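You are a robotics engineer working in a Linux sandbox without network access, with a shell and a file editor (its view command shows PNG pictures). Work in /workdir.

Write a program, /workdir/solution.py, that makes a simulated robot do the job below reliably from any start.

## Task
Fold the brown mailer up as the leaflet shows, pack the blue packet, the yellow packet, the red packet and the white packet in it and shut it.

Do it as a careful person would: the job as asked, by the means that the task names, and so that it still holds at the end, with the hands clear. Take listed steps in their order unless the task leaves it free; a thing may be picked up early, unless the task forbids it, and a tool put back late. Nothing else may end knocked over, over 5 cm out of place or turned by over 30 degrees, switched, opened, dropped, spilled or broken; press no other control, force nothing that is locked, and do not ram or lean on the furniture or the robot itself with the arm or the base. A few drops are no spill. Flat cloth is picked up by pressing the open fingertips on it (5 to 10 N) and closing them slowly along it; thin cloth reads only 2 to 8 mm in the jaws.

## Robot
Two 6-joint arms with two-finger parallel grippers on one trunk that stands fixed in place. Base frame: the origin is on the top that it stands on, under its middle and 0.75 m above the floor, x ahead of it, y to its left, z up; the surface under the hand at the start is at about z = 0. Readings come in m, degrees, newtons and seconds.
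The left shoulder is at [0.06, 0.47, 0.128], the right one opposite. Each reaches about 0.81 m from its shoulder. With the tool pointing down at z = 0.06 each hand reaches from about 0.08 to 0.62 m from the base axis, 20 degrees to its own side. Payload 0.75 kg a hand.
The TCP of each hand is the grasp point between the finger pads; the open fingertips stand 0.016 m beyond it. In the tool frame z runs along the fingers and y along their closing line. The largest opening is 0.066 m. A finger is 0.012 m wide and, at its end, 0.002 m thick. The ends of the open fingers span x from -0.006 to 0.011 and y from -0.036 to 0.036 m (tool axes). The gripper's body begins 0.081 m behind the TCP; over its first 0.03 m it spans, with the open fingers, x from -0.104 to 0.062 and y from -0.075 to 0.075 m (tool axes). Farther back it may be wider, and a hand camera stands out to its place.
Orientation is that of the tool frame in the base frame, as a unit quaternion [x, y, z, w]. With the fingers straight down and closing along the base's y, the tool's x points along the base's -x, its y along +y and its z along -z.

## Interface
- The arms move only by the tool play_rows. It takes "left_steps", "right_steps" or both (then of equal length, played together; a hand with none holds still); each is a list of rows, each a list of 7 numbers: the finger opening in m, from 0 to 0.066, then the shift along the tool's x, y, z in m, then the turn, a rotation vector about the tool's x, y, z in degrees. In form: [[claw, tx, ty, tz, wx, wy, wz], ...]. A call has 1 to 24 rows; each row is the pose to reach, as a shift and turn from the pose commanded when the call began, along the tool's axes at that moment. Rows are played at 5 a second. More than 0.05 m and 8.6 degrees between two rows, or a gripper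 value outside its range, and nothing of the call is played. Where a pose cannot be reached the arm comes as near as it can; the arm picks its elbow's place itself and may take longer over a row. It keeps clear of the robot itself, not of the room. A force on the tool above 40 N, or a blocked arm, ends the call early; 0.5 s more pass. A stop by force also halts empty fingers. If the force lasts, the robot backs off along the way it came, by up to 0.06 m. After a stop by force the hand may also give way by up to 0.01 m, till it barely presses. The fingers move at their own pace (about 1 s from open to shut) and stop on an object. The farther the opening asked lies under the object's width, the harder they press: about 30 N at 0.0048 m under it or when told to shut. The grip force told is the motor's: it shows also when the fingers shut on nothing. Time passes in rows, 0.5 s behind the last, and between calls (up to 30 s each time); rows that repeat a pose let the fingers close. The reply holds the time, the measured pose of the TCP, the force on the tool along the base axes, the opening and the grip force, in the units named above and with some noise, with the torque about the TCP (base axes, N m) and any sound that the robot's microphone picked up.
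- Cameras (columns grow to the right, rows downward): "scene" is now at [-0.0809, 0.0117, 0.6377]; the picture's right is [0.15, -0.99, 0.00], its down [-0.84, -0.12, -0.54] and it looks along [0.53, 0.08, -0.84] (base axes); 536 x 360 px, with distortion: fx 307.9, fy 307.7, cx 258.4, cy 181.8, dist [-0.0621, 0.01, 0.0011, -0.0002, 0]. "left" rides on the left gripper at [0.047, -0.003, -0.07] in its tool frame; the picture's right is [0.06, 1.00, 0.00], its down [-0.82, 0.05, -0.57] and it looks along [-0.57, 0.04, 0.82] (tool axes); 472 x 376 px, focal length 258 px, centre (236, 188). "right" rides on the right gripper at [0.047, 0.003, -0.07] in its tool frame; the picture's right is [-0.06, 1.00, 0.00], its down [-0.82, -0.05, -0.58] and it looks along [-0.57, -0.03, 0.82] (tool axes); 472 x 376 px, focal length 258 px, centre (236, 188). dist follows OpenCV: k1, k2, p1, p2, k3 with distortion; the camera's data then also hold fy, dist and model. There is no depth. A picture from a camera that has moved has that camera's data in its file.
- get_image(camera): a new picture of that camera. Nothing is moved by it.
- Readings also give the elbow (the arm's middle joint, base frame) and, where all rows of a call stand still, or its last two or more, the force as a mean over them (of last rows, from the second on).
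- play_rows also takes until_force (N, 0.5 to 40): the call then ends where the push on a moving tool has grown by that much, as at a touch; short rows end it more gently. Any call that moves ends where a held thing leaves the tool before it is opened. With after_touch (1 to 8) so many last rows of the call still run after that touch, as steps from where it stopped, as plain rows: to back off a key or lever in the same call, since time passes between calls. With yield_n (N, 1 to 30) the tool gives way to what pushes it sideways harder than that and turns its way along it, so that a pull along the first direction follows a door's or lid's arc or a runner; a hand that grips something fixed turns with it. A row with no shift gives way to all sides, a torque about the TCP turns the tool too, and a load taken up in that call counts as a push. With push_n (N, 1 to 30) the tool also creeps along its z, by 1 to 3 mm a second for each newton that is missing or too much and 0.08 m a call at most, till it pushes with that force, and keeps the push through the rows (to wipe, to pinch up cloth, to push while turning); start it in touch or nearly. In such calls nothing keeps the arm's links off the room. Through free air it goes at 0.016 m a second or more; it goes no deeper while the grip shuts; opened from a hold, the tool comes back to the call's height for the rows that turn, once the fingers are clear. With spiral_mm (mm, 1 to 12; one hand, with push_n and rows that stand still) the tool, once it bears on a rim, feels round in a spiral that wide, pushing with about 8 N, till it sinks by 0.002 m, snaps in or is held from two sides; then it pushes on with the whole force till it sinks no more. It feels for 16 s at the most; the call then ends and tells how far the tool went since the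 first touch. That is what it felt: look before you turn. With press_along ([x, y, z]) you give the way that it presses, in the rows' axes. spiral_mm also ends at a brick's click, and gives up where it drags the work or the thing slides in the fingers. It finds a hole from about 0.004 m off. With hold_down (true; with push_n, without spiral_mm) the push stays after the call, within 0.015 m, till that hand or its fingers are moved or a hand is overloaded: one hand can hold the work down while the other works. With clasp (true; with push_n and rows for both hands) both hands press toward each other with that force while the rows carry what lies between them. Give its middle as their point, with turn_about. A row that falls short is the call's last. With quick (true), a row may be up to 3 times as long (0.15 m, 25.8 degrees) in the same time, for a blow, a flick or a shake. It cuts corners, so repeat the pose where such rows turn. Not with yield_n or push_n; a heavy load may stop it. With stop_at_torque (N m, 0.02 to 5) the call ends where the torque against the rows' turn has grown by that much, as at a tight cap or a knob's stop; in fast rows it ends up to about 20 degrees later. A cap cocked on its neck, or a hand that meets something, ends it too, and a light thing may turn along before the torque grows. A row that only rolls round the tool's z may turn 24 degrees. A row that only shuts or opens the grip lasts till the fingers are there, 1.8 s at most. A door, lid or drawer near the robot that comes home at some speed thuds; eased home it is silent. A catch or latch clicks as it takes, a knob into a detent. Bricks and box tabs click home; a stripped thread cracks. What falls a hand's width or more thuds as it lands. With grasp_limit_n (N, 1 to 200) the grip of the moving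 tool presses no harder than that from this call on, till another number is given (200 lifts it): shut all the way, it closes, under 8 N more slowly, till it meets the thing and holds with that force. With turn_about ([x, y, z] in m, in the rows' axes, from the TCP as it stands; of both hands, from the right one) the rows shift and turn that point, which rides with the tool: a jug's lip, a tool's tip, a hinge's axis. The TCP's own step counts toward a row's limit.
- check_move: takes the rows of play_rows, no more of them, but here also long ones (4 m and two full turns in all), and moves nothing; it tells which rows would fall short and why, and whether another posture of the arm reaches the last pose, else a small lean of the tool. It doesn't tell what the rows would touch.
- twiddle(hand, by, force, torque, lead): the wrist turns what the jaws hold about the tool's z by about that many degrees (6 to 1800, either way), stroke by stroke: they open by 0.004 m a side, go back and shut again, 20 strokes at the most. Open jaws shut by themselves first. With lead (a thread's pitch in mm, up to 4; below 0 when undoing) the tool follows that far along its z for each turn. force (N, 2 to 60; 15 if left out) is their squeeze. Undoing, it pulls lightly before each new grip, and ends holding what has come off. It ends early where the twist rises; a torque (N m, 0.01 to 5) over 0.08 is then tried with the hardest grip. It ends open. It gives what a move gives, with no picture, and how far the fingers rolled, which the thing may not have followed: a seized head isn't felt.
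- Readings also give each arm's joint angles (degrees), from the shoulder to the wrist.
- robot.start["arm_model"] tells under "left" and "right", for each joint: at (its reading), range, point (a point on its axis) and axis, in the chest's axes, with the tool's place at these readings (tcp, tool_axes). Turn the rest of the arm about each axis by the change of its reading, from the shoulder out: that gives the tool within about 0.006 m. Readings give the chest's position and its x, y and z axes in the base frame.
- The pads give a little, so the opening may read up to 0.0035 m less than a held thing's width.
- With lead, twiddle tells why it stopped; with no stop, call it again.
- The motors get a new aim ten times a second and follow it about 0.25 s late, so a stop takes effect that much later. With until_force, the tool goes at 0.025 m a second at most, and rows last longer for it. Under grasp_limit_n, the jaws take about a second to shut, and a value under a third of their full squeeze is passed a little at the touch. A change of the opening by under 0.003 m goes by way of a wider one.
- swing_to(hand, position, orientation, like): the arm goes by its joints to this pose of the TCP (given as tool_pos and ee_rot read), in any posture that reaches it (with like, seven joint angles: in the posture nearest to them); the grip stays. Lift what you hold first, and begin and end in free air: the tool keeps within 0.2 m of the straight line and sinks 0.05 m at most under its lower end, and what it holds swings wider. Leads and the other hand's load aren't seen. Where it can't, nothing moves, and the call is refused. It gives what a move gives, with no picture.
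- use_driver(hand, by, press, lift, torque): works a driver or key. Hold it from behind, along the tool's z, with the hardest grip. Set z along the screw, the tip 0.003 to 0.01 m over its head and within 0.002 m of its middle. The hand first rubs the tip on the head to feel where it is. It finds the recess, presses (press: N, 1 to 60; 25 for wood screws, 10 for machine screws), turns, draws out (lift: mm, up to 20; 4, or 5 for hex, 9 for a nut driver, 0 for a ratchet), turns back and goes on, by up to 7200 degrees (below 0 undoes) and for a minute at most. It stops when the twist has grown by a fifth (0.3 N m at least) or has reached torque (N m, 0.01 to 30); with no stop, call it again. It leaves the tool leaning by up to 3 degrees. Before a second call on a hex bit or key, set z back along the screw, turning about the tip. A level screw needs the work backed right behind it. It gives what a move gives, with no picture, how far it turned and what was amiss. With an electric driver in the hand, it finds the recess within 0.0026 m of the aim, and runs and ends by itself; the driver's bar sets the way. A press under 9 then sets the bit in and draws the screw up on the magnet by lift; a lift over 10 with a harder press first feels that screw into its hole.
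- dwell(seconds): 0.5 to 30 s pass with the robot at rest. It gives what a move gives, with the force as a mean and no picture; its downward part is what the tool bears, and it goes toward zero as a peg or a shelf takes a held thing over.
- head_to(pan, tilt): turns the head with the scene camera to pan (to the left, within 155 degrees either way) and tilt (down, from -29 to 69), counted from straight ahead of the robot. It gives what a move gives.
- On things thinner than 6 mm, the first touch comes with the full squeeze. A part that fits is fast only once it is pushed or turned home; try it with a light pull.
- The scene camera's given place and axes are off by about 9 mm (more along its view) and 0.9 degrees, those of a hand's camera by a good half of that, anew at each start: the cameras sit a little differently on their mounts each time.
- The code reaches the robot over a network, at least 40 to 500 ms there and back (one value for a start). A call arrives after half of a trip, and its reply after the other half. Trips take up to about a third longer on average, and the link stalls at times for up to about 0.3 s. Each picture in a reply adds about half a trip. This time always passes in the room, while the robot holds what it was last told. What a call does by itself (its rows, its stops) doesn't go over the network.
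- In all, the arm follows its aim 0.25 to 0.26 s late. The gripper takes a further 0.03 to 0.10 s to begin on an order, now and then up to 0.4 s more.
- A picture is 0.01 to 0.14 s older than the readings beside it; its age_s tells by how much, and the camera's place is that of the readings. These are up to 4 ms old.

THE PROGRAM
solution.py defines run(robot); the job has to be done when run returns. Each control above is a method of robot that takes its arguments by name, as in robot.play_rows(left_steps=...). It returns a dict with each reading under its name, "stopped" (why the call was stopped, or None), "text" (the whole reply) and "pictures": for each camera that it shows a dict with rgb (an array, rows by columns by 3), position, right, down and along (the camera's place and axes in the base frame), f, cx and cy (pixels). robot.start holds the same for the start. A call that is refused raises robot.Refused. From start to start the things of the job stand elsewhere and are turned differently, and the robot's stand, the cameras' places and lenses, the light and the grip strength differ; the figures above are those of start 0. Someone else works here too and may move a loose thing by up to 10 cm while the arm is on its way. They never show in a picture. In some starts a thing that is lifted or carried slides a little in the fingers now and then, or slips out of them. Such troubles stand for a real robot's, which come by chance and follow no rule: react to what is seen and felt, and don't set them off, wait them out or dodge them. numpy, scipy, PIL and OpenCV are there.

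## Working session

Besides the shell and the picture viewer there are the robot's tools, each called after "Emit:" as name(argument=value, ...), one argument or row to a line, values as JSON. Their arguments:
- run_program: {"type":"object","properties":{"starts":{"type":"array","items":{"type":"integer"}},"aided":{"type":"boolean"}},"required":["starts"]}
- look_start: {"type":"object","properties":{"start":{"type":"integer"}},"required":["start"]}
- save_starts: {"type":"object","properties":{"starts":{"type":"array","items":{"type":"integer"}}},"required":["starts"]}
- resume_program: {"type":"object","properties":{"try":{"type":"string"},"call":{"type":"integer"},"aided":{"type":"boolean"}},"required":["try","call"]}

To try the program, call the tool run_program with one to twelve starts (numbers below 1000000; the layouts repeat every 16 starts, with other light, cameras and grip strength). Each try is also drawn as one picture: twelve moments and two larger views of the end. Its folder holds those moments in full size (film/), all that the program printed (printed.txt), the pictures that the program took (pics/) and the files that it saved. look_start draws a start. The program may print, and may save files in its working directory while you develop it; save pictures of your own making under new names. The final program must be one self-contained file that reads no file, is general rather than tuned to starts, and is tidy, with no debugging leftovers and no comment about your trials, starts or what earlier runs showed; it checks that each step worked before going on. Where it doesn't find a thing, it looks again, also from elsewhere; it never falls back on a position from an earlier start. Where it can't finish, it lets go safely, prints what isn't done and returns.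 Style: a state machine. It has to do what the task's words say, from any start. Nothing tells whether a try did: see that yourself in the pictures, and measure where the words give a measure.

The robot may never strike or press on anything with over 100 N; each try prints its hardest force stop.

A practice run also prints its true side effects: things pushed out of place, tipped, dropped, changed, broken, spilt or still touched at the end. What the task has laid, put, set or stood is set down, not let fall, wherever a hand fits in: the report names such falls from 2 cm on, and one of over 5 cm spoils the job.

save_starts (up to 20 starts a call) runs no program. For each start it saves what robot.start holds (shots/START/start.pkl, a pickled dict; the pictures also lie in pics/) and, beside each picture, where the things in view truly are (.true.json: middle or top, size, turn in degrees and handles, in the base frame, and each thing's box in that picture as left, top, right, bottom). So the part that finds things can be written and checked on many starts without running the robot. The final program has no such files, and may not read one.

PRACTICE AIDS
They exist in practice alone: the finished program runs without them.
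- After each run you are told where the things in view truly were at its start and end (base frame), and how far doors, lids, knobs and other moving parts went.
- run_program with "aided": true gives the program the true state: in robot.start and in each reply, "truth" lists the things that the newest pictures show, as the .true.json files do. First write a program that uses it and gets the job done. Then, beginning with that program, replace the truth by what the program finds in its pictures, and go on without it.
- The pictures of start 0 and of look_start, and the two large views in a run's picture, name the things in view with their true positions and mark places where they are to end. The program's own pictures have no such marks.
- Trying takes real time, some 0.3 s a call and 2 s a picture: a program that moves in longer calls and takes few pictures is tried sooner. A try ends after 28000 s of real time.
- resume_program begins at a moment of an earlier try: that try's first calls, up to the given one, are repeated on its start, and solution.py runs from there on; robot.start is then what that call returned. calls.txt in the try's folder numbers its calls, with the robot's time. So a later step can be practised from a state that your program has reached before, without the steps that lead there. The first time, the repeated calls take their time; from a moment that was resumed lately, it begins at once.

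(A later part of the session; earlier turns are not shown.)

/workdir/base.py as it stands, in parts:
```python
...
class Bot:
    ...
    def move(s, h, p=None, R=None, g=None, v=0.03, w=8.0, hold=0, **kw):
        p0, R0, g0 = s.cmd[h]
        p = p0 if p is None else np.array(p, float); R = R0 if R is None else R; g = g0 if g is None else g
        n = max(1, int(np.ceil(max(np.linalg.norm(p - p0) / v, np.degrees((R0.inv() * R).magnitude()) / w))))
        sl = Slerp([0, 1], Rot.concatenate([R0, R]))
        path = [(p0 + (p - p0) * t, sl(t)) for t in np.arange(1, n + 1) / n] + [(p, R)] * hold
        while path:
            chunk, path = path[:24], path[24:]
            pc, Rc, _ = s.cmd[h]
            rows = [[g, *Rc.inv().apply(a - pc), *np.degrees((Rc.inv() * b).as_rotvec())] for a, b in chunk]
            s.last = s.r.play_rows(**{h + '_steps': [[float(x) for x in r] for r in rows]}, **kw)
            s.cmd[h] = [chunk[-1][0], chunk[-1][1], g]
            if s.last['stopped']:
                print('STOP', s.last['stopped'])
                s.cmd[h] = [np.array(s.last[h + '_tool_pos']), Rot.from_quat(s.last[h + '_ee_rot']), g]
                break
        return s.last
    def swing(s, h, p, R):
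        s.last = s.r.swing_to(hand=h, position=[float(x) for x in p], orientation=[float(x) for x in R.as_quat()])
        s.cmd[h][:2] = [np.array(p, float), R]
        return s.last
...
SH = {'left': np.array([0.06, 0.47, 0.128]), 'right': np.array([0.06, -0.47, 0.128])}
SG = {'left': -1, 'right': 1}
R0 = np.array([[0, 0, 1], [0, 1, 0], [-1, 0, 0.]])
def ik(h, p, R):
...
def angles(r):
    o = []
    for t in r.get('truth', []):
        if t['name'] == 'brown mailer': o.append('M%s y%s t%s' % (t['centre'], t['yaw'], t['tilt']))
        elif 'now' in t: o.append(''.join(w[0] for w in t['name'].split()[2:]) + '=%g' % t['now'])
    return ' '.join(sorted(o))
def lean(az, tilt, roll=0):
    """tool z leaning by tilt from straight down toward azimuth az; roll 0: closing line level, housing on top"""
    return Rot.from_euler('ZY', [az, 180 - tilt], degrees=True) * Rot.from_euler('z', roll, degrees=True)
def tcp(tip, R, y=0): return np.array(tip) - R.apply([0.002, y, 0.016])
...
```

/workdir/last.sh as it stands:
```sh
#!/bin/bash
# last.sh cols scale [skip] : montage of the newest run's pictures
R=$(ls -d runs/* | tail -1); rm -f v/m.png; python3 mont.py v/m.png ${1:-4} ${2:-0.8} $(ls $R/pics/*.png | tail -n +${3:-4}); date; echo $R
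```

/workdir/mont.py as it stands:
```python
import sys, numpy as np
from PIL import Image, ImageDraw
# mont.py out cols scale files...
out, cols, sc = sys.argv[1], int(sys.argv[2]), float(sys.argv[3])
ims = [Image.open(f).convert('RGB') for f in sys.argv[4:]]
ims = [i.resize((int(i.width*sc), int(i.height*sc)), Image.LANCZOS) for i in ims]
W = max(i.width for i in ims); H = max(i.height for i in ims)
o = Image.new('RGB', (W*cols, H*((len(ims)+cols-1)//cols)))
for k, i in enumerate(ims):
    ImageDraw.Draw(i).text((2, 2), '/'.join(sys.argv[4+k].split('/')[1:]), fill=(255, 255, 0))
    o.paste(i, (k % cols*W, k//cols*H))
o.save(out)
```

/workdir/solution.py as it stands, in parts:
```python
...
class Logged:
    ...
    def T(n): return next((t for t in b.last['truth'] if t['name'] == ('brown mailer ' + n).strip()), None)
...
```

Emit:
run_program(
  starts=[0],
  aided=true,
)

```text
start 0: the program ran to its end; ended at 85 s after 53 calls; force stops 1, the hardest at 47 N; side effects: none; picture: runs/006_start0/film.png
truly, at the start (base frame, m): brown mailer middle [0.141, 0.218, 0.002], turned -96.0 degrees; blue packet middle [0.536, 0.188, 0.008], turned -158.0 degrees; brown mailer inside top [0.145, 0.217, 0.003], turned -96.0 degrees; yellow packet middle [0.277, -0.032, 0.008], turned -87.0 degrees; red packet middle [0.482, 0.345, 0.008], turned 49.0 degrees; white packet middle [0.112, -0.126, 0.008], turned -33.0 degrees; leaflet middle [0.494, -0.56, 0.133], turned -90.0 degrees; large grey hook middle [0.301, -0.376, 0.005], turned -10.0 degrees; brown mailer left back ear middle [0.251, 0.342, 0.002], turned to 0.0 degrees (shut 90.0, open 0.0); brown mailer left lid wing middle [0.348, 0.319, 0.002], turned to 0.0 degrees (shut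 90.0, open 0.0); brown mailer left wall top middle [0.158, 0.392, 0.002], turned to 0.0 degrees (shut 90.0, open 0.0); brown mailer left outer wall middle [0.155, 0.357, 0.002], turned to 0.0 degrees (shut 90.0, open 0.0); brown mailer left inner wall middle [0.162, 0.426, 0.002], turned to 0.0 degrees (shut 90.0, open 0.0); white neck cover middle [0.275, -0.26, 0.007], turned -78.0 degrees; brown mailer back wall middle [0.239, 0.208, 0.002], turned to -0.0 degrees (shut 90.0, open 0.0); brown mailer lid middle [0.335, 0.199, 0.002], turned to -0.0 degrees (shut 90.0, open 0.0)
truly, at the end (base frame, m): brown mailer middle [0.141, 0.218, 0.002], turned -96.0 degrees; blue packet middle [0.536, 0.188, 0.008], turned -158.0 degrees; brown mailer inside top [0.145, 0.217, 0.003], turned -96.0 degrees; yellow packet middle [0.277, -0.032, 0.008], turned -87.0 degrees; red packet middle [0.482, 0.345, 0.008], turned 49.0 degrees; white packet middle [0.112, -0.126, 0.008], turned -33.0 degrees; brown mailer right inner wall middle [0.121, 0.009, 0.002], turned to -0.0 degrees (shut 90.0, open 0.0); brown mailer right wall top middle [0.124, 0.044, 0.002], turned to -0.0 degrees (shut 90.0, open 0.0); brown mailer right outer wall middle [0.128, 0.078, 0.002], turned to 0.0 degrees (shut 90.0, open 0.0); brown mailer back wall middle [0.239, 0.208, 0.002], turned to 0.0 degrees (shut 90.0, open 0.0); brown mailer left outer wall middle [0.155, 0.357, 0.002], turned to 0.0 degrees (shut 90.0, open 0.0); brown mailer front wall middle [0.044, 0.227, 0.002], turned to 0.0 degrees (shut 90.0, open 0.0); brown mailer right back ear middle [0.225, 0.074, 0.002], turned to 0.0 degrees (shut 90.0, open 0.0); brown mailer left back ear middle [0.251, 0.342, 0.002], turned to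 0.0 degrees (shut 90.0, open 0.0); brown mailer right front ear middle [0.032, 0.093, 0.002], turned to -0.0 degrees (shut 90.0, open 0.0); brown mailer left wall top middle [0.159, 0.392, 0.002], turned to -0.0 degrees (shut 90.0, open 0.0)
truly, parts that move: brown mailer left back ear turns from 90 (shut) to 0 (open) degrees: 0 at the start, 0 to 0 on the way, 0 at the end; brown mailer left lid wing turns from 90 (shut) to 0 (open) degrees: 0 at the start, 0 to 0 on the way, 0 at the end; brown mailer left wall top turns from 90 (shut) to 0 (open) degrees: 0 at the start, 0 to 0 on the way, -0 at the end; brown mailer left outer wall turns from 90 (shut) to 0 (open) degrees: 0 at the start, 0 to 0 on the way, 0 at the end; brown mailer left inner wall turns from 90 (shut) to 0 (open) degrees: 0 at the start, 0 to 0 on the way, -0 at the end; brown mailer back wall turns from 90 (shut) to 0 (open) degrees: -0 at the start, -0 to -0 on the way, 0 at the end; brown mailer lid turns from 90 (shut) to 0 (open) degrees: -0 at the start, -0 to -0 on the way, -0 at the end; brown mailer front wall turns from 90 (shut) to 0 (open) degrees: 0 at the start, 0 to 0 on the way, 0 at the end
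122.5  27.7  70. ] err [ 1.1 15.5 20.5] [-3.9  0.2 -0.3] F [1.0, 15.2, -2.1] g 0.0
       M[0.141, 0.218, 0.002] y-96.0 t0 bw=0 fw=0 lbe=0 low=0 lwt=-0 rbe=0 rfe=-0 riw=-0 row=0 rwt=-0
M[0.141, 0.218, 0.002] y-96.0 t0 bw=0 fw=0 lbe=0 low=0 lwt=-0 rbe=0 rfe=-0 riw=-0 row=0 rwt=-0
[143.   0.  34.] r t 61.5 p [130.7  82.   75.1] err [ 3.4 13.1 26.1] [-3.   0.3 -0.4] F [-1.1, -14.5, -1.1] g 0.0
       M[0.141, 0.218, 0.002] y-96.0 t0 bw=0 fw=0 lbe=0 low=0 lwt=-0 rbe=0 rfe=-0 riw=-0 row=0 rwt=-0
[136.   0.  44.] r t 62.5 p [130.9  89.6  83.4] err [ 2.8 13.6 25.1] [-2.9  0.3 -0.4] F [-2.1, -15.0, -1.5] g 0.0
       M[0.141, 0.218, 0.002] y-96.0 t0 bw=0 fw=0 lbe=0 low=0 lwt=-0 rbe=0 rfe=-0 riw=-0 row=0 rwt=-0
[126.   0.  51.] r t 63.5 p [132.4  98.8  89.9] err [ 3.3 13.5 24.4] [-3.   0.3 -0.4] F [-1.5, -15.2, -2.0] g 0.0
       M[0.141, 0.218, 0.002] y-96.0 t0 bw=0 fw=0 lbe=0 low=0 lwt=-0 rbe=0 rfe=-0 riw=-0 row=0 rwt=-0
[116.   0.  55.] r t 64.4 p [133.3 109.6  94.5] err [ 3.1 13.5 24.5] [-3.   0.3 -0.4] F [-2.2, -16.9, -2.0] g 0.0
       M[0.141, 0.218, 0.002] y-96.0 t0 bw=0 fw=0 lbe=0 low=0 lwt=-0 rbe=0 rfe=-0 riw=-0 row=0 rwt=-0
[104.   0.  57.] r t 65.4 p [134.8 121.   95. ] err [ 3.4 13.4 23.5] [-3.   0.3 -0.4] F [-1.5, -17.0, -2.5] g 0.0
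       M[0.141, 0.218, 0.002] y-96.0 t0 bw=0 fw=0 lbe=0 low=0 lwt=-0 rbe=0 rfe=-0 riw=-0 row=0 rwt=-0
[92.  0. 55.] r t 66.3 p [135.6 133.1  93.4] err [ 3.  13.9 23.4] [-3.   0.3 -0.4] F [-2.2, -18.7, -2.4] g 0.0
       M[0.141, 0.218, 0.002] y-96.0 t0 bw=0 fw=0 lbe=0 low=0 lwt=-0 rbe=0 rfe=-0 riw=-0 row=0 rwt=-0
[82.  0. 51.] r t 67.3 p [137.  143.2  88.3] err [ 3.2 13.2 22.8] [-3.   0.3 -0.4] F [-1.0, -20.4, -2.1] g 0.0
       M[0.141, 0.218, 0.002] y-96.0 t0 bw=0 fw=0 lbe=0 lfe=0 low=0 lwt=-0 rbe=0 rfe=-0 row=0 rwt=-0
[72.  0. 44.] r t 68.3 p [138.1 153.2  79.9] err [ 3.4 13.9 21.6] [-3.2  0.3 -0.4] F [-1.5, -21.4, -2.4] g 0.0
       M[0.141, 0.218, 0.002] y-96.0 t0 bw=0 fw=0 lbe=0 lfe=0 low=0 lwt=-0 rbe=0 rfe=-0 row=0 rwt=-0
RELEASE[200   0  35] r t 70.7 p [122.   28.4  70.5] err [ 0.6 16.2 21. ] [-3.7  0.2 -0.3] F [1.4, 14.1, -2.1] g 0.0
       M[0.141, 0.218, 0.002] y-96.0 t0 bw=0 fw=0 lbe=0 low=0 lwt=-0 rbe=0 rfe=-0 riw=-0 row=0 rwt=-0
M[0.141, 0.218, 0.002] y-96.0 t0 bw=0 fw=0 lbe=0 low=0 lwt=-0 rbe=0 rfe=-0 riw=-0 row=0 rwt=-0
M[0.141, 0.218, 0.002] y-96.0 t0 bw=0 fw=0 lbe=0 low=0 lwt=-0 rbe=0 rfe=-0 riw=-0 row=0 rwt=-0
M[0.141, 0.218, 0.002] y-96.0 t0 bw=0 fw=0 lbe=0 low=0 lwt=-0 rbe=0 rfe=-0 riw=-0 row=0 rwt=-0
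```

```bash
cd /workdir; ./last.sh 3 1; head -n -22 $(ls -d runs/* | tail -1)/printed.txt | sed -E 's/ [a-z]+=-?0( |$)/ /g; s/ [a-z]+=-?0( |$)/ /g'
```

```text
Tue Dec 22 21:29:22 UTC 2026
runs/006_start0
[-40  20   8] l t 2.9 p [165.9 254.9  24.7] err [-0.2  0.9  0.7] [0.4 0.3 0.1] F [0.1, -1.3, 4.5] g 0.05
       M[0.141, 0.218, 0.002] y-96.0 t0 lbe=0 lwt=0 
STOP stopped in row 5 (left hand): the force on the tool passed its limit at 47 N (the readings are from after the stop); the commanded pose is now the measured one
[-40  20   8] l t 4.3 p [166.3 254.2  19.2] err [0. 0. 0.] [0. 0. 0.] F [-0.23, 0.53, 14.79] g 0.05
       M[0.141, 0.218, 0.002] y-96.0 t0 lbe=0 lwt=-0 
431]
left joints allow a turn about the tool's z of: [180.0, -170.0]
chest position: [-0.0002, -0.0001, 0.1281]
chest axes: [[1.0, 0.0, 0.0], [0.0, 1.0, 0.0], [0.0, 0.0, 1.0]]
head pan, tilt: [8.4, 57.6]
stops so far: 1, the hardest at 47 N
stopped in row 5 (left hand): the force on the tool passed its limit at 47 N (the readings are from after the stop); the commanded pose is now the measured one
[255   0  25] r t 10.3 p [114.4 -45.4  36.8] err [-0.9  0.6 -0.5] [-0.6  0.1 -0.1] F [1.96, 1.47, 3.18] g 0.0
       M[0.141, 0.218, 0.002] y-96.0 t0 lfe=0 riw=-0 
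[255   0   5] r t 11.1 p [114.5 -45.6  33.7] err [-0.8  0.4 16.4] [-0.8 -0.  -0.1] F [2.5, 1.0, 3.9] g 0.0
       M[0.141, 0.218, 0.002] y-96.0 t0 lfe=0 riw=-0 
[230   0   4] r t 12.8 p [116.6 -27.7  27.5] err [-1.3 -6.5 11.2] [-1.   0.4  0.1] F [-2.7, -9.4, 2.0] g 0.0
       M[0.141, 0.218, 0.002] y-96.0 t0 low=0 riw=-0 
[228   0  12] r t 14.0 p [117.  -26.4  29.1] err [-1.1 -7.2  4.8] [-1.9  0.4  0. ] F [-2.1, -3.3, -3.3] g 0.0
       M[0.141, 0.218, 0.002] y-96.0 t0 low=0 riw=-0 
[224   0  22] r t 15.3 p [117.6 -22.6  35.1] err [-0.9 -7.4  0.8] [-2.5  0.4 -0. ] F [-0.6, -0.3, -7.7] g 0.0
       M[0.141, 0.218, 0.002] y-96.0 t0 low=0 riw=-0 
[215   0  30] r t 16.9 p [119.5 -12.2  45.8] err [ 0.1 -5.9  3.5] [-2.   0.3 -0.2] F [0.8, -3.3, -5.2] g 0.0
       M[0.141, 0.218, 0.002] y-96.0 t0 low=0 riw=-0 
[200   0  35] r t 18.7 p [121.4   2.3  58.1] err [ 0.4 -6.4 10.8] [-1.2  0.1 -0.2] F [-1.2, -10.3, 0.5] g 0.0
       M[0.141, 0.218, 0.002] y-96.0 t0 low=0 riw=-0 
[255   0  25] r t 20.0 p [118.3 -33.3  46.5] err [ 3.1 13.8 10.2] [-3.5 -0.3 -0.4] F [2.3, 11.9, -3.9] g 0.0
       M[0.141, 0.218, 0.002] y-96.0 t0 lfe=0 riw=-0 
[255   0   5] r t 20.7 p [118.1 -34.   45.7] err [ 2.9 13.1 29.4] [-3.3 -0.1 -0.7] F [1.0, 8.6, -2.9] g 0.0
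       M[0.141, 0.218, 0.002] y-96.0 t0 lfe=0 riw=-0 
[226   0   4] r t 22.5 p [118.7  -7.4  46.3] err [ 0.5 10.8 31. ] [-2.5  0.1 -0.3] F [-1.8, -9.5, 1.8] g 0.0
       M[0.141, 0.218, 0.002] y-96.0 t0 low=0 riw=-0 
[224   0  12] r t 23.7 p [118.   -6.7  47.8] err [-0.4  9.5 24.5] [-3.4  0.3 -0.2] F [-2.1, -3.5, -4.3] g 0.0
       M[0.141, 0.218, 0.002] y-96.0 t0 low=0 riw=-0 
[220   0  22] r t 25.0 p [119.   -1.3  54. ] err [ 0.2 11.  20.7] [-3.8  0.2 -0.2] F [-0.1, -0.8, -7.1] g 0.0
       M[0.141, 0.218, 0.002] y-96.0 t0 low=0 riw=-0 
[215   0  30] r t 26.4 p [119.7   3.5  59.9] err [ 0.4 10.8 18.6] [-3.9  0.2 -0.3] F [-0.4, 0.3, -7.3] g 0.0
       M[0.141, 0.218, 0.002] y-96.0 t0 low=0 riw=-0 
[200   0  35] r t 28.2 p [122.4  19.3  75.7] err [ 1.5 11.7 29.4] [-2.6 -0.1 -0.4] F [0.2, -10.6, 0.0] g 0.0
       M[0.141, 0.218, 0.002] y-96.0 t0 low=0 riw=-0 
[255   0  25] r t 29.7 p [116.1 -31.3  62.4] err [ 0.5 11.2 22.9] [-4.2  0.4 -0.3] F [-0.01, 0.27, -7.05] g 0.0
       M[0.141, 0.218, 0.002] y-96.0 t0 lfe=0 riw=-0 
[255   0   5] r t 30.5 p [116.8 -26.9  57.7] err [ 1.2 15.6 38.2] [-2.4  0.1 -0.3] F [0.1, 1.9, 4.8] g 0.0
       M[0.141, 0.218, 0.002] y-96.0 t0 lfe=0 riw=-0 
[228   0   4] r t 32.3 p [120.1  -4.4  50. ] err [ 1.7 11.3 31.5] [-2.8  0.3 -0.4] F [-0.7, -10.2, -0.3] g 0.0
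       M[0.141, 0.218, 0.002] y-96.0 t0 low=0 riw=-0 
[226   0  12] r t 33.4 p [120.7  -2.1  54.6] err [ 2.  11.6 28.1] [-3.   0.3 -0.4] F [-1.3, -8.8, -0.9] g 0.0
       M[0.141, 0.218, 0.002] y-96.0 t0 low=0 riw=-0 
[222   0  22] r t 34.8 p [120.7   2.3  62.9] err [ 1.6 12.  26.4] [-3.2  0.3 -0.5] F [-0.9, -7.4, -3.1] g 0.0
       M[0.141, 0.218, 0.002] y-96.0 t0 low=0 riw=-0 
[215   0  30] r t 36.2 p [121.7  10.5  73.8] err [ 1.9 13.3 29.3] [-2.8  0.2 -0.5] F [-0.7, -11.7, -0.6] g 0.0
       M[0.141, 0.218, 0.002] y-96.0 t0 low=0 riw=-0 
[200   0  35] r t 37.9 p [123.7  24.2  79.2] err [ 2.3 12.  29.7] [-2.9  0.2 -0.5] F [-0.6, -13.0, -0.6] g 0.0
       M[0.141, 0.218, 0.002] y-96.0 t0 low=0 riw=-0 
[143.   0.  34.] r t 40.6 p [130.2  81.8  74.6] err [ 2.9 12.9 25.6] [-3.   0.2 -0.5] F [-1.0, -13.8, -1.2] g 0.0
       M[0.141, 0.218, 0.002] y-96.0 t0 low=0 riw=-0 
[136.   0.  44.] r t 41.6 p [131.1  89.7  83.8] err [ 3.  13.7 25.5] [-2.9  0.2 -0.5] F [-0.4, -15.6, -1.6] g 0.0
       M[0.141, 0.218, 0.002] y-96.0 t0 low=0 riw=-0 
RELEASE[200   0  35] r t 43.3 p [122.3  28.8  69.9] err [ 0.9 16.6 20.4] [-3.7  0.2 -0.3] F [0.3, 14.2, -2.7] g 0.0
       M[0.141, 0.218, 0.002] y-96.0 t0 low=0 riw=-0 
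M[0.141, 0.218, 0.002] y-96.0 t0 low=0 riw=-0 
[143.   0.  34.] r t 49.4 p [129.9  81.3  74.7] err [ 2.6 12.4 25.7] [-3.   0.2 -0.5] F [-0.8, -14.1, -0.9] g 0.0
       M[0.141, 0.218, 0.002] y-96.0 t0 low=0 riw=-0 
[136.   0.  44.] r t 50.4 p [130.9  89.9  84. ] err [ 2.8 13.9 25.7] [-2.9  0.2 -0.5] F [-2.6, -14.4, -1.1] g 0.0
       M[0.141, 0.218, 0.002] y-96.0 t0 low=0 riw=-0 
[126.   0.  51.] r t 51.3 p [131.8  99.3  90. ] err [ 2.7 14.  24.5] [-2.9  0.2 -0.5] F [-2.1, -16.4, -0.6] g 0.0
       M[0.141, 0.218, 0.002] y-96.0 t0 low=0 riw=-0 
[116.   0.  55.] r t 52.3 p [133.2 110.4  94.7] err [ 3.  14.3 24.7] [-2.9  0.2 -0.5] F [-2.1, -15.9, -1.1] g 0.0
       M[0.141, 0.218, 0.002] y-96.0 t0 low=0 riw=-0 
[104.   0.  57.] r t 53.3 p [134.9 123.1  94.3] err [ 3.5 15.5 22.8] [-2.9  0.2 -0.5] F [-1.9, -17.6, -2.6] g 0.0
       M[0.141, 0.218, 0.002] y-96.0 t0 low=0 riw=-0 
RELEASE[200   0  35] r t 55.3 p [122.5  27.7  70. ] err [ 1.1 15.5 20.5] [-3.9  0.2 -0.3] F [1.0, 15.2, -2.1] g 0.0
       M[0.141, 0.218, 0.002] y-96.0 t0 low=0 riw=-0 
```

View /workdir/v/m.png

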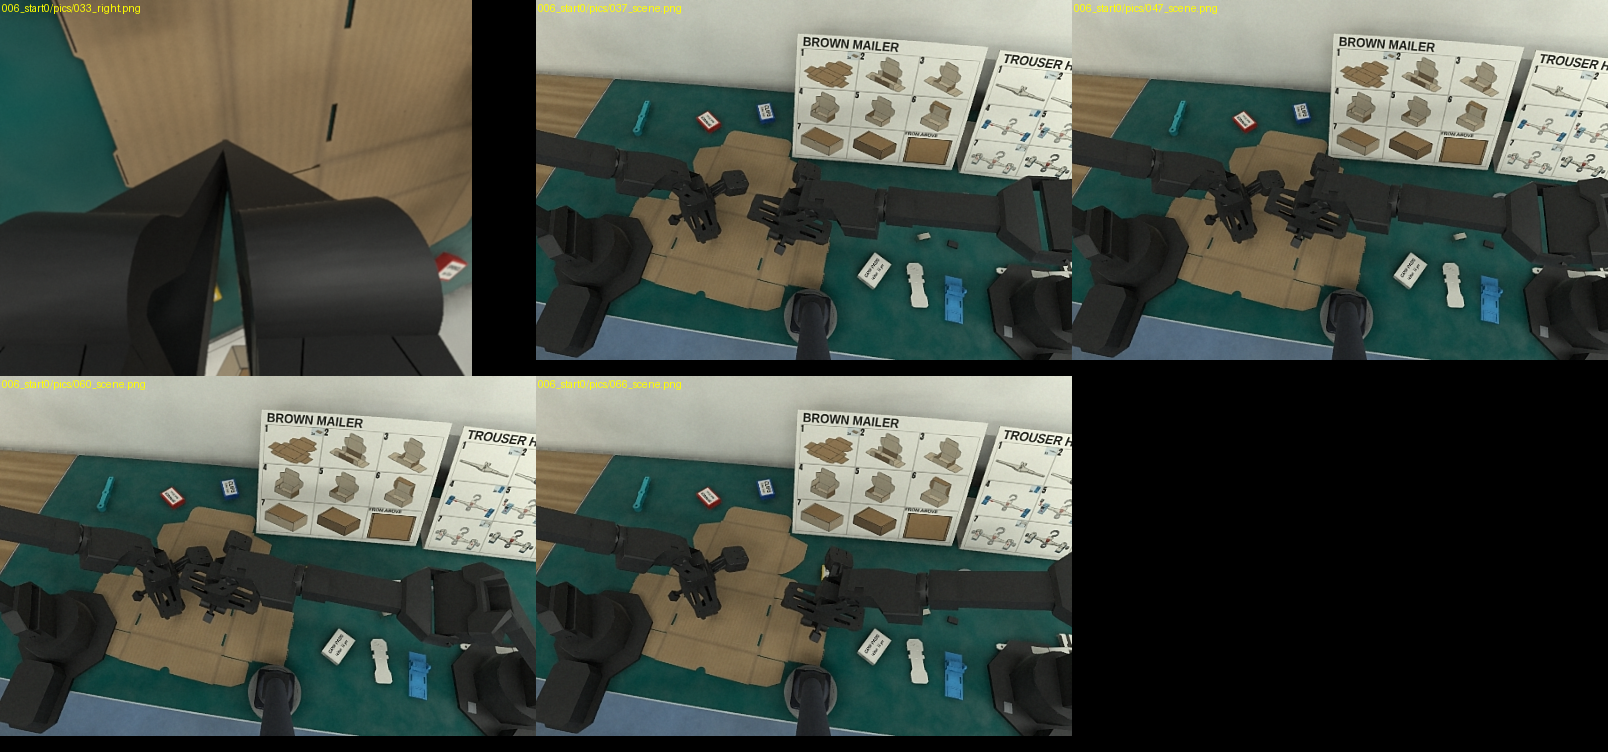

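```bash
cd /workdir; cat > txt.py <<'EOF'
import pickle,sys,re,glob
L=pickle.load(open(sorted(glob.glob(f'runs/{sys.argv[1]}*'))[-1]+'/log.pkl','rb'))
for i,(n,kw,r) in enumerate(L):
    x=[l for l in r['text'].split('\n') if not re.match(r'(time_s|left_|right_|chest|head pan|stops so far|left joints allow|right joints allow|taken)',l)]
    if x: print(i,n,r.get('time_s'),x)
EOF
python3 txt.py 006; python3 txt.py 005
```

```text
3 play_rows 4.3 ['stopped in row 5 (left hand): the force on the tool passed its limit at 47 N (the readings are from after the stop); the commanded pose is now the measured one']
7 play_rows 11.1 ["right hand out of reach, approached as far as the arm can: row 1 (row 1: the arm can't take that pose from this posture; short by 0.018 m and 0.0 degrees)"]
13 play_rows 20.0 ["right hand out of reach, approached as far as the arm can: row 2 (row 2: the arm can't take that pose from this posture; short by 0.017 m and 2.0 degrees)"]
14 play_rows 20.7 ["right hand out of reach, approached as far as the arm can: row 1 (row 1: the arm can't take that pose from this posture; short by 0.018 m and 0.0 degrees)"]
3 play_rows 4.5 ['stopped in row 6 (left hand): the force on the tool passed its limit at 44 N (the readings are from after the stop); the commanded pose is now the measured one']
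```

```bash
cd /workdir; cat >> base.py <<'EOF'
def fk(h, q, jac=False):
    q = np.radians(np.array(q, float)[[0, 1, 3, 4, 5, 6]] if len(q) == 7 else np.array(q, float)); s = SG[h]
    E = lambda ax, a: Rot.from_euler(ax, a).as_matrix()
    A = E('z', s * q[0]); B = A @ E('y', q[1] + np.radians(11.22)); C = A @ E('y', q[1] + q[2] - np.pi / 2)
    el = SH[h] + 0.3059 * B[:, 2]; w = el + 0.3 * C[:, 0]
    D = C @ E('x', s * q[3]); F = D @ E('y', q[4]); M = F @ E('x', s * q[5]) @ R0
    p = w + 0.1997 * M[:, 2]
    if not jac: return p, Rot.from_matrix(M)
    ax = [s * A[:, 2], A[:, 1], A[:, 1], s * C[:, 0], D[:, 1], s * F[:, 0]]; pt = [SH[h], SH[h], el, w, w, w]
    return np.array([[*np.cross(a, p - o), *a] for a, o in zip(ax, pt)]).T
EOF
cat > an1.py <<'EOF'
from base import *
np.set_printoptions(suppress=True,precision=2,linewidth=200)
L=pickle.load(open('runs/005_start0/log.pkl','rb'))
h='right'; p,R=np.array(L[0][2][h+'_tool_pos']),Rot.from_quat(L[0][2][h+'_ee_rot'])
for n,kw,r in L:
    if n=='swing_to' and kw['hand']==h: p,R=np.array(kw['position']),Rot.from_quat(kw['orientation'])
    elif h+'_steps' in kw:
        x=kw[h+'_steps'][-1]; p=p+R.apply(x[1:4]); R=R*Rot.from_rotvec(x[4:],degrees=True)
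    else: continue
    qc=ik(h,p,R); qm=ik(h,r[h+'_tool_pos'],Rot.from_quat(r[h+'_ee_rot']))
    J=fk(h,qm,True); tau=J.T@np.r_[r[h+'_force'],r[h+'_wrist_torque']]
    print(np.array(r[h+'_joint angles'])[[0,1,3,4,5,6]],(r[h+'_joint angles']-qc)[[0,1,3,4,5,6]],tau)
EOF
python3 an1.py
```

```text
[ 15.8 -18.5  96.4   0.2 103.5  15.6] [-0.2   0.15  0.92 -0.14 -0.41 -0.25] [ 0.18  1.12  1.13  0.12 -0.38  0.01]
[ 77.7  -4.7 124.1  11.3  21.8  74.4] [-0.35  0.14 -0.03  0.68  0.61 -1.12] [-0.51 -1.84 -2.18 -0.07 -0.65 -0.04]
[ 78.    8.7 131.2  78.1   4.    7.4] [ -0.05   0.11  -0.43 -12.92   0.18  12.99] [-0.06 -0.07 -0.11  0.07  0.16  0.07]
[ 77.9   9.9 131.4  92.3   4.1  -6.9] [ -0.15  -0.05  -0.54 -22.04  -0.09  22.06] [ 0.23 -0.65 -0.65 -0.11  0.14 -0.13]
[ 77.7  10.6 131.6 103.4   4.2 -18.1] [ -0.35  -0.04  -0.47 -20.36  -0.4   20.31] [-0.06 -0.23  0.18  0.06 -0.01  0.07]
[ 77.7  11.1 131.6 105.7   4.2 -20.4] [ -0.35  -0.24  -0.6  -25.76  -0.9   25.74] [ 0.47 -1.02 -0.72 -0.05  0.19 -0.07]
[ 77.7  11.2 131.8 112.8   4.4 -27.7] [ -0.35  -0.49  -0.46 -21.94  -0.98  21.73] [ 1.04 -0.99 -0.3  -0.1   0.36 -0.09]
[ 77.7  11.8 130.5 101.9   4.2 -16.5] [ -0.55  -0.83   0.46 -22.44  -0.28  22.33] [-0.13 -2.25  3.98 -0.05 -0.06  0.07]
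[ 77.7  12.4 129.5  95.7   4.1 -10.2] [ -0.64  -0.87   0.54 -24.17  -0.09  24.08] [-0.2  -2.3   3.97 -0.07  0.05  0.05]
[ 77.8  13.  128.4  90.7   4.1  -5.2] [ -0.63  -0.92   0.54 -23.99   0.16  23.81] [-0.09 -3.33  3.31 -0.02  0.27  0.07]
[ 77.9  13.5 127.3  84.7   3.9   1. ] [ -0.61  -1.06   0.54 -24.04   0.18  23.98] [-0.2  -3.18  3.65 -0.03  0.46  0.07]
[ 78.1  14.1 126.3  78.6   3.9   7.1] [ -0.5   -1.11   0.64 -23.41   0.35  23.28] [-0.26 -3.4   3.87 -0.03  0.44  0.08]
[ 78.2  14.2 125.4  58.7   4.4  27.1] [ -0.43  -0.01   0.44 -15.96   0.82  15.85] [ 0.44 -1.27  1.75  0.02  0.44  0.06]
[ 78.4  14.2 124.1  38.    6.   48. ] [-0.3   0.96  0.39 -9.06  1.34  9.03] [0.82 1.22 1.94 0.01 0.67 0.03]
[ 78.4  14.1 121.7  27.3   7.7  58.8] [-0.44  0.76  0.35 -4.21  1.34  4.11] [0.22 1.27 2.01 0.04 0.61 0.08]
[ 78.6  14.9 118.   20.8   9.8  65.6] [-0.45  0.1   0.3  -1.95  1.56  1.93] [ 0.   -0.07  3.03  0.01  1.16  0.08]
[ 78.9  17.8 113.5  16.8  11.3  69.8] [-0.42  0.12  0.49 -1.02  1.43  0.97] [-0.05  0.39  3.22  0.01  1.26  0.08]
[ 79.2  22.4 106.1  12.7  14.1  74.3] [-0.46  0.34  0.45 -0.1   1.42  0.12] [-0.07 -0.19  3.03 -0.01  1.29  0.05]
[79.6 28.  94.7  8.4 19.8 78.9] [-0.45  0.86  0.15  0.4   1.26 -0.48] [-0.27  0.29  3.69 -0.03  1.73  0.07]
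[ 79.6  24.2 105.   12.3  14.4  74.8] [-0.06  2.14 -0.65 -0.5   1.72  0.62] [ 0.45  1.49 -3.01  0.05 -1.41 -0.05]
[ 77.9   7.4 130.2  39.1   6.6  46.5] [ -0.15   1.24  -0.73 -12.17   1.7   12.24] [ 0.09  0.83 -2.86  0.02 -0.84 -0.07]
```

```bash
cd /workdir; python3 - <<'EOF'
s=open('base.py').read()
s=s.replace("""        elif 'now' in t: o""","""        elif 'now' in t and abs(t['now']) > 0.5: o""")
s=s.replace("""            if s.last['stopped']:
""","""            if 'out of reach' in s.last['text']: print('REACH', s.last['text'].split('out of reach')[1][40:160])
            if s.last['stopped']:
""")
open('base.py','w').write(s)
EOF
cat base.py > solution.py; cat >> solution.py <<'EOF'

def main(robot):
    b = Bot(robot)
    import sys; sys.stdout = open('out.txt', 'w')
    def pic(c): b.last = robot.get_image(camera=c) | {k: v for k, v in b.last.items() if k not in ('truth', 'pictures')}
    def T(n): return next((t for t in b.last['truth'] if t['name'] == ('brown mailer ' + n).strip()), None)
    def W(u, v, z):
        t = T('')
        return np.array([*t['centre'][:2], 0]) + Rot.from_euler('z', t['yaw'], degrees=True).apply([u, v, z]) / 1000
    def tip(h, y):
        t = T('')
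        p = b.last[h + '_tool_pos'] + Rot.from_quat(b.last[h + '_ee_rot']).apply([0.002, y, 0.016])
        return Rot.from_euler('z', -t['yaw'], degrees=True).apply(p - [*t['centre'][:2], 0]) * 1000
    def go(h, p, R, y=0, tag='', **kw):
        b.move(h, tcp(W(*p), R, y), R, **kw); print(tag, h[0], b.last['time_s'], np.round(p), np.round(tip(h, y), 1), b.last[h + '_force'], angles(b.last))
    yaw = T('')['yaw'] + 90
    RR = lean(75, 40, 0)
    b.move('right', [0.3, -0.4, 0.3])
    b.swing('right', tcp(W(95, 40, 80), RR), RR)
    go('right', (95, 40, 15), RR, g=0.05)
    go('right', (95, 40, -5), RR, v=0.005)
    for z in [-10, -15, -20, -25, -30]:
        if b.last['right_force'][2] < 18: go('right', (95, 40, z), RR, v=0.005)
    tilt = 15 if yaw > 0 else 35
    RL = lean(yaw, tilt, 90)
    y = 0.033 * (1 if RL.apply([0, 1, 0])[2] < 0 else -1)
    print(ik('left', tcp(W(-20, -140, 5), RL, y), RL), y)
    b.swing('left', tcp(W(-20, -140, 80), RL, y), RL)
    go('left', (-20, -142, 8), RL, y)
    z = 8
    while b.last['left_force'][2] < 10 and z > -8:
        z -= 1.5; go('left', (-20, -142, z), RL, y)
    pic('left')
    z += 1
    for v in [-132, -129, -126, -124]: go('left', (-20, v, z), RL, y, v=0.003)
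    pic('left')
    arc = lambda a, r: (-20, -66.5 - r * np.cos(np.radians(a)), z + 1 + r * np.sin(np.radians(a)))
    for a in range(6, 61, 6): go('left', arc(a, 57), RL, y, v=0.003)
    pic('left')
    go('left', arc(50, 80), RL, y, 'RELEASE', v=0.01)
    go('left', arc(5, 80), RL, y, 'RELEASE', v=0.01)
    pic('left')
    for A in [60, 90, 120]:
        go('left', arc(8, 45), RL, y, v=0.01)
        for a in range(30, A + 1, 15): go('left', arc(a, 50), RL, y, v=0.01)
        go('left', arc(45, 60), RL, y, 'RELEASE', v=0.02)
        go('left', arc(8, 60), RL, y, 'RELEASE', v=0.02)
    print(angles(robot.dwell(seconds=10)))
    pic('scene'); sys.stdout.flush()
EOF
```

```text
(no output)
```

Emit:
run_program(
  starts=[13,11,0],
  aided=true,
)

```text
start 13: the program ran to its end; ended at 87 s after 60 calls; force stops 0; side effects: sample box is still touched; picture: runs/007_start13/film.png
truly, at the start (base frame, m): brown mailer middle [0.215, 0.248, 0.002], turned -67.0 degrees; blue packet middle [0.568, 0.38, 0.008], turned -21.0 degrees; brown mailer inside top [0.218, 0.25, 0.003], turned -67.0 degrees; yellow packet middle [0.104, -0.054, 0.008], turned -47.0 degrees; red packet middle [0.304, -0.067, 0.008], turned 98.0 degrees; white packet middle [0.545, 0.187, 0.008], turned 44.0 degrees; leaflet middle [0.494, -0.56, 0.133], turned -90.0 degrees; brown mailer left lid wing middle [0.347, 0.437, 0.002], turned to 0.0 degrees (shut 90.0, open 0.0); large grey hook middle [0.301, -0.376, 0.005], turned -10.0 degrees; brown mailer lid middle [0.393, 0.325, 0.002], turned to 0.0 degrees (shut 90.0, open 0.0); brown mailer tuck flap middle [0.478, 0.362, 0.002], turned to -0.0 degrees (shut 90.0, open 0.0); brown mailer left back ear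 middle [0.25, 0.41, 0.002], turned to 0.0 degrees (shut 90.0, open 0.0); teal dryer arm middle [0.475, 0.548, 0.008], turned -173.0 degrees; brown mailer back wall middle [0.305, 0.287, 0.002], turned to -0.0 degrees (shut 90.0, open 0.0); white neck cover middle [0.275, -0.26, 0.007], turned -78.0 degrees; brown mailer right lid wing middle [0.443, 0.215, 0.002], turned to 0.0 degrees (shut 90.0, open 0.0)
truly, at the end (base frame, m): brown mailer middle [0.215, 0.249, 0.002], turned -67.0 degrees; blue packet middle [0.568, 0.38, 0.008], turned -21.0 degrees; brown mailer inside top [0.219, 0.251, 0.003], turned -67.0 degrees; yellow packet middle [0.104, -0.054, 0.008], turned -47.0 degrees; red packet middle [0.304, -0.067, 0.008], turned 98.0 degrees; white packet middle [0.545, 0.187, 0.008], turned 44.0 degrees; brown mailer front wall middle [0.125, 0.21, 0.002], turned to 0.0 degrees (shut 90.0, open 0.0); brown mailer right outer wall middle [0.271, 0.121, 0.002], turned to 0.0 degrees (shut 90.0, open 0.0); brown mailer right back ear middle [0.358, 0.164, 0.002], turned to 0.0 degrees (shut 90.0, open 0.0); brown mailer right wall top middle [0.285, 0.089, 0.002], turned to -0.0 degrees (shut 90.0, open 0.0); brown mailer left front ear middle [0.073, 0.335, 0.002], turned to -0.0 degrees (shut 90.0, open 0.0); brown mailer back wall middle [0.305, 0.288, 0.002], turned to 0.0 degrees (shut 90.0, open 0.0); brown mailer right inner wall middle [0.298, 0.057, 0.002], turned to -0.0 degrees (shut 90.0, open 0.0); brown mailer right front ear middle [0.18, 0.087, 0.002], turned to 0.0 degrees (shut 90.0, open 0.0); brown mailer left outer wall middle [0.16, 0.378, 0.002], turned to 0.0 degrees (shut 90.0, open 0.0); brown mailer right lid wing middle [0.443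, 0.217, 0.002], turned to 0.0 degrees (shut 90.0, open 0.0)
truly, parts that move: brown mailer left lid wing turns from 90 (shut) to 0 (open) degrees: 0 at the start, 0 to 0 on the way, -0 at the end; brown mailer lid turns from 90 (shut) to 0 (open) degrees: 0 at the start, 0 to 0 on the way, -0 at the end; brown mailer tuck flap turns from 90 (shut) to 0 (open) degrees: -0 at the start, -0 to -0 on the way, -0 at the end; brown mailer left back ear turns from 90 (shut) to 0 (open) degrees: 0 at the start, 0 to 0 on the way, 0 at the end; brown mailer back wall turns from 90 (shut) to 0 (open) degrees: -0 at the start, -0 to -0 on the way, 0 at the end; brown mailer right lid wing turns from 90 (shut) to 0 (open) degrees: 0 at the start, 0 to 0 on the way, 0 at the end; brown mailer left outer wall turns from 90 (shut) to 0 (open) degrees: 0 at the start, 0 to 0 on the way, 0 at the end; brown mailer right outer wall turns from 90 (shut) to 0 (open) degrees: 0 at the start, 0 to 0 on the way, 0 at the end

start 11: the program ran to its end; ended at 83 s after 59 calls; force stops 0; side effects: sample box is still touched; picture: runs/007_start11/film.png
truly, at the start (base frame, m): brown mailer middle [0.165, 0.229, 0.002], turned -85.0 degrees; blue packet middle [0.563, 0.28, 0.008], turned 70.0 degrees; brown mailer inside top [0.169, 0.229, 0.003], turned -85.0 degrees; yellow packet middle [0.333, -0.043, 0.008], turned -66.0 degrees; red packet middle [0.482, 0.286, 0.011], turned -107.0 degrees; white packet middle [0.323, 0.052, 0.008], turned 69.0 degrees; leaflet middle [0.494, -0.56, 0.133], turned -90.0 degrees; large grey hook middle [0.301, -0.376, 0.005], turned -10.0 degrees; white neck cover middle [0.275, -0.26, 0.007], turned -78.0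 degrees; black grip pad middle [0.195, -0.305, 0.004], turned -105.0 degrees; white hanger frame middle [0.157, -0.56, 0.01], turned -90.0 degrees; small grey hook middle [0.28, -0.708, 0.006], turned 10.0 degrees; brown mailer left lid wing middle [0.351, 0.365, 0.002], turned to 0.0 degrees (shut 90.0, open 0.0); brown mailer left back ear middle [0.251, 0.371, 0.002], turned to 0.0 degrees (shut 90.0, open 0.0); wide steel spring middle [0.2, -0.235, 0.01], turned -70.0 degrees; teal dryer arm middle [0.475, 0.548, 0.008], turned -173.0 degrees
truly, at the end (base frame, m): brown mailer middle [0.168, 0.232, 0.002], turned -87.0 degrees; blue packet middle [0.563, 0.28, 0.008], turned 70.0 degrees; brown mailer inside top [0.172, 0.232, 0.003], turned -87.0 degrees; yellow packet middle [0.333, -0.043, 0.008], turned -66.0 degrees; red packet middle [0.486, 0.282, 0.011], turned -107.0 degrees; white packet middle [0.323, 0.052, 0.008], turned 69.0 degrees; brown mailer front wall middle [0.07, 0.226, 0.002], turned to 0.6 degrees (shut 90.0, open 0.0); brown mailer right outer wall middle [0.176, 0.092, 0.002], turned to 0.0 degrees (shut 90.0, open 0.0); brown mailer right back ear middle [0.272, 0.103, 0.002], turned to 0.0 degrees (shut 90.0, open 0.0); brown mailer right wall top middle [0.178, 0.057, 0.002], turned to -0.0 degrees (shut 90.0, open 0.0); brown mailer back wall middle [0.266, 0.237, 0.002], turned to 0.0 degrees (shut 90.0, open 0.0); brown mailer right inner wall middle [0.18, 0.023, 0.002], turned to -0.0 degrees (shut 90.0, open 0.0); brown mailer right front ear middle [0.079, 0.091, 0.002], turned to 0.0 degrees (shut 90.0, open 0.0); brown mailer left outer wall middle [0.159, 0.371, 0.002], turned to 0.0 degrees (shut 90.0, open 0.0);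 brown mailer left wall top middle [0.157, 0.406, 0.002], turned to -0.0 degrees (shut 90.0, open 0.0); brown mailer right lid wing middle [0.37, 0.123, 0.002], turned to 0.0 degrees (shut 90.0, open 0.0)
truly, parts that move: brown mailer left lid wing turns from 90 (shut) to 0 (open) degrees: 0 at the start, 0 to 0 on the way, 0 at the end; brown mailer left back ear turns from 90 (shut) to 0 (open) degrees: 0 at the start, 0 to 0 on the way, 0 at the end; brown mailer left inner wall turns from 90 (shut) to 0 (open) degrees: 0 at the start, 0 to 0 on the way, 0 at the end; brown mailer right outer wall turns from 90 (shut) to 0 (open) degrees: 0 at the start, 0 to 0 on the way, 0 at the end; brown mailer right wall top turns from 90 (shut) to 0 (open) degrees: 0 at the start, 0 to 0 on the way, -0 at the end; brown mailer right back ear turns from 90 (shut) to 0 (open) degrees: 0 at the start, 0 to 0 on the way, 0 at the end; brown mailer right inner wall turns from 90 (shut) to 0 (open) degrees: 0 at the start, 0 to 0 on the way, -0 at the end; brown mailer back wall turns from 90 (shut) to 0 (open) degrees: -0 at the start, -0 to -0 on the way, 0 at the end

start 0: the program ran to its end; ended at 65 s after 55 calls; force stops 0; side effects: sample box is still touched; sample box back is still touched; picture: runs/007_start0/film.png
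truly, at the start (base frame, m): brown mailer middle [0.141, 0.218, 0.002], turned -96.0 degrees; blue packet middle [0.536, 0.188, 0.008], turned -158.0 degrees; brown mailer inside top [0.145, 0.217, 0.003], turned -96.0 degrees; yellow packet middle [0.277, -0.032, 0.008], turned -87.0 degrees; red packet middle [0.482, 0.345, 0.008], turned 49.0 degrees; white packet middle [0.112, -0.126, 0.008], turned -33.0 degrees; leaflet middle [0.494, -0.56, 0.133], turned -90.0 degrees; large grey hook middle [0.301, -0.376, 0.005], turned -10.0 degrees; brown mailer left back ear middle [0.251, 0.342, 0.002], turned to 0.0 degrees (shut 90.0, open 0.0); brown mailer left lid wing middle [0.348, 0.319, 0.002], turned to 0.0 degrees (shut 90.0, open 0.0); brown mailer left wall top middle [0.158, 0.392, 0.002], turned to 0.0 degrees (shut 90.0, open 0.0); brown mailer left outer wall middle [0.155, 0.357, 0.002], turned to 0.0 degrees (shut 90.0, open 0.0); brown mailer left inner wall middle [0.162, 0.426, 0.002], turned to 0.0 degrees (shut 90.0, open 0.0); white neck cover middle [0.275, -0.26, 0.007], turned -78.0 degrees; brown mailer back wall middle [0.239, 0.208, 0.002], turned to -0.0 degrees (shut 90.0, open 0.0); brown mailer lid middle [0.335, 0.199, 0.002], turned to -0.0 degrees (shut 90.0, open 0.0)
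truly, at the end (base frame, m): brown mailer middle [0.142, 0.22, 0.002], turned -96.0 degrees; blue packet middle [0.536, 0.188, 0.008], turned -158.0 degrees; brown mailer inside top [0.146, 0.22, 0.003], turned -96.0 degrees; yellow packet middle [0.277, -0.032, 0.008], turned -87.0 degrees; red packet middle [0.482, 0.345, 0.008], turned 49.0 degrees; white packet middle [0.112, -0.126, 0.008], turned -33.0 degrees; brown mailer front wall middle [0.045, 0.23, 0.002], turned to 0.0 degrees (shut 90.0, open 0.0); brown mailer right outer wall middle [0.128, 0.081, 0.002], turned to 0.0 degrees (shut 90.0, open 0.0); brown mailer right back ear middle [0.225, 0.076, 0.002], turned to 0.0 degrees (shut 90.0, open 0.0); brown mailer right wall top middle [0.125, 0.046, 0.002], turned to -0.0 degrees (shut 90.0, open 0.0); brown mailer back wall middle [0.24, 0.21, 0.002], turned to 0.0 degrees (shut 90.0, open 0.0); brown mailer right inner wall middle [0.121, 0.012, 0.002], turned to -0.0 degrees (shut 90.0, open 0.0); brown mailer left front ear middle [0.059, 0.364, 0.002], turned to -0.0 degrees (shut 90.0, open 0.0); brown mailer right front ear middle [0.032, 0.095, 0.002], turned to 0.0 degrees (shut 90.0, open 0.0); brown mailer right lid wing middle [0.325, 0.081, 0.002], turned to 0.0 degrees (shut 90.0, open 0.0); brown mailer left outer wall middle [0.156, 0.359, 0.002], turned to -0.0 degrees (shut 90.0, open 0.0)
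truly, parts that move: brown mailer left back ear turns from 90 (shut) to 0 (open) degrees: 0 at the start, 0 to 0 on the way, -0 at the end; brown mailer left lid wing turns from 90 (shut) to 0 (open) degrees: 0 at the start, 0 to 0 on the way, 0 at the end; brown mailer left wall top turns from 90 (shut) to 0 (open) degrees: 0 at the start, 0 to 0 on the way, 0 at the end; brown mailer left outer wall turns from 90 (shut) to 0 (open) degrees: 0 at the start, 0 to 0 on the way, -0 at the end; brown mailer left inner wall turns from 90 (shut) to 0 (open) degrees: 0 at the start, 0 to 0 on the way, 0 at the end; brown mailer back wall turns from 90 (shut) to 0 (open) degrees: -0 at the start, -0 to -0 on the way, 0 at the end; brown mailer lid turns from 90 (shut) to 0 (open) degrees: -0 at the start, -0 to -0 on the way, -0 at the end; brown mailer right outer wall turns from 90 (shut) to 0 (open) degrees: 0 at the start, 0 to 0 on the way, 0 at the end
```

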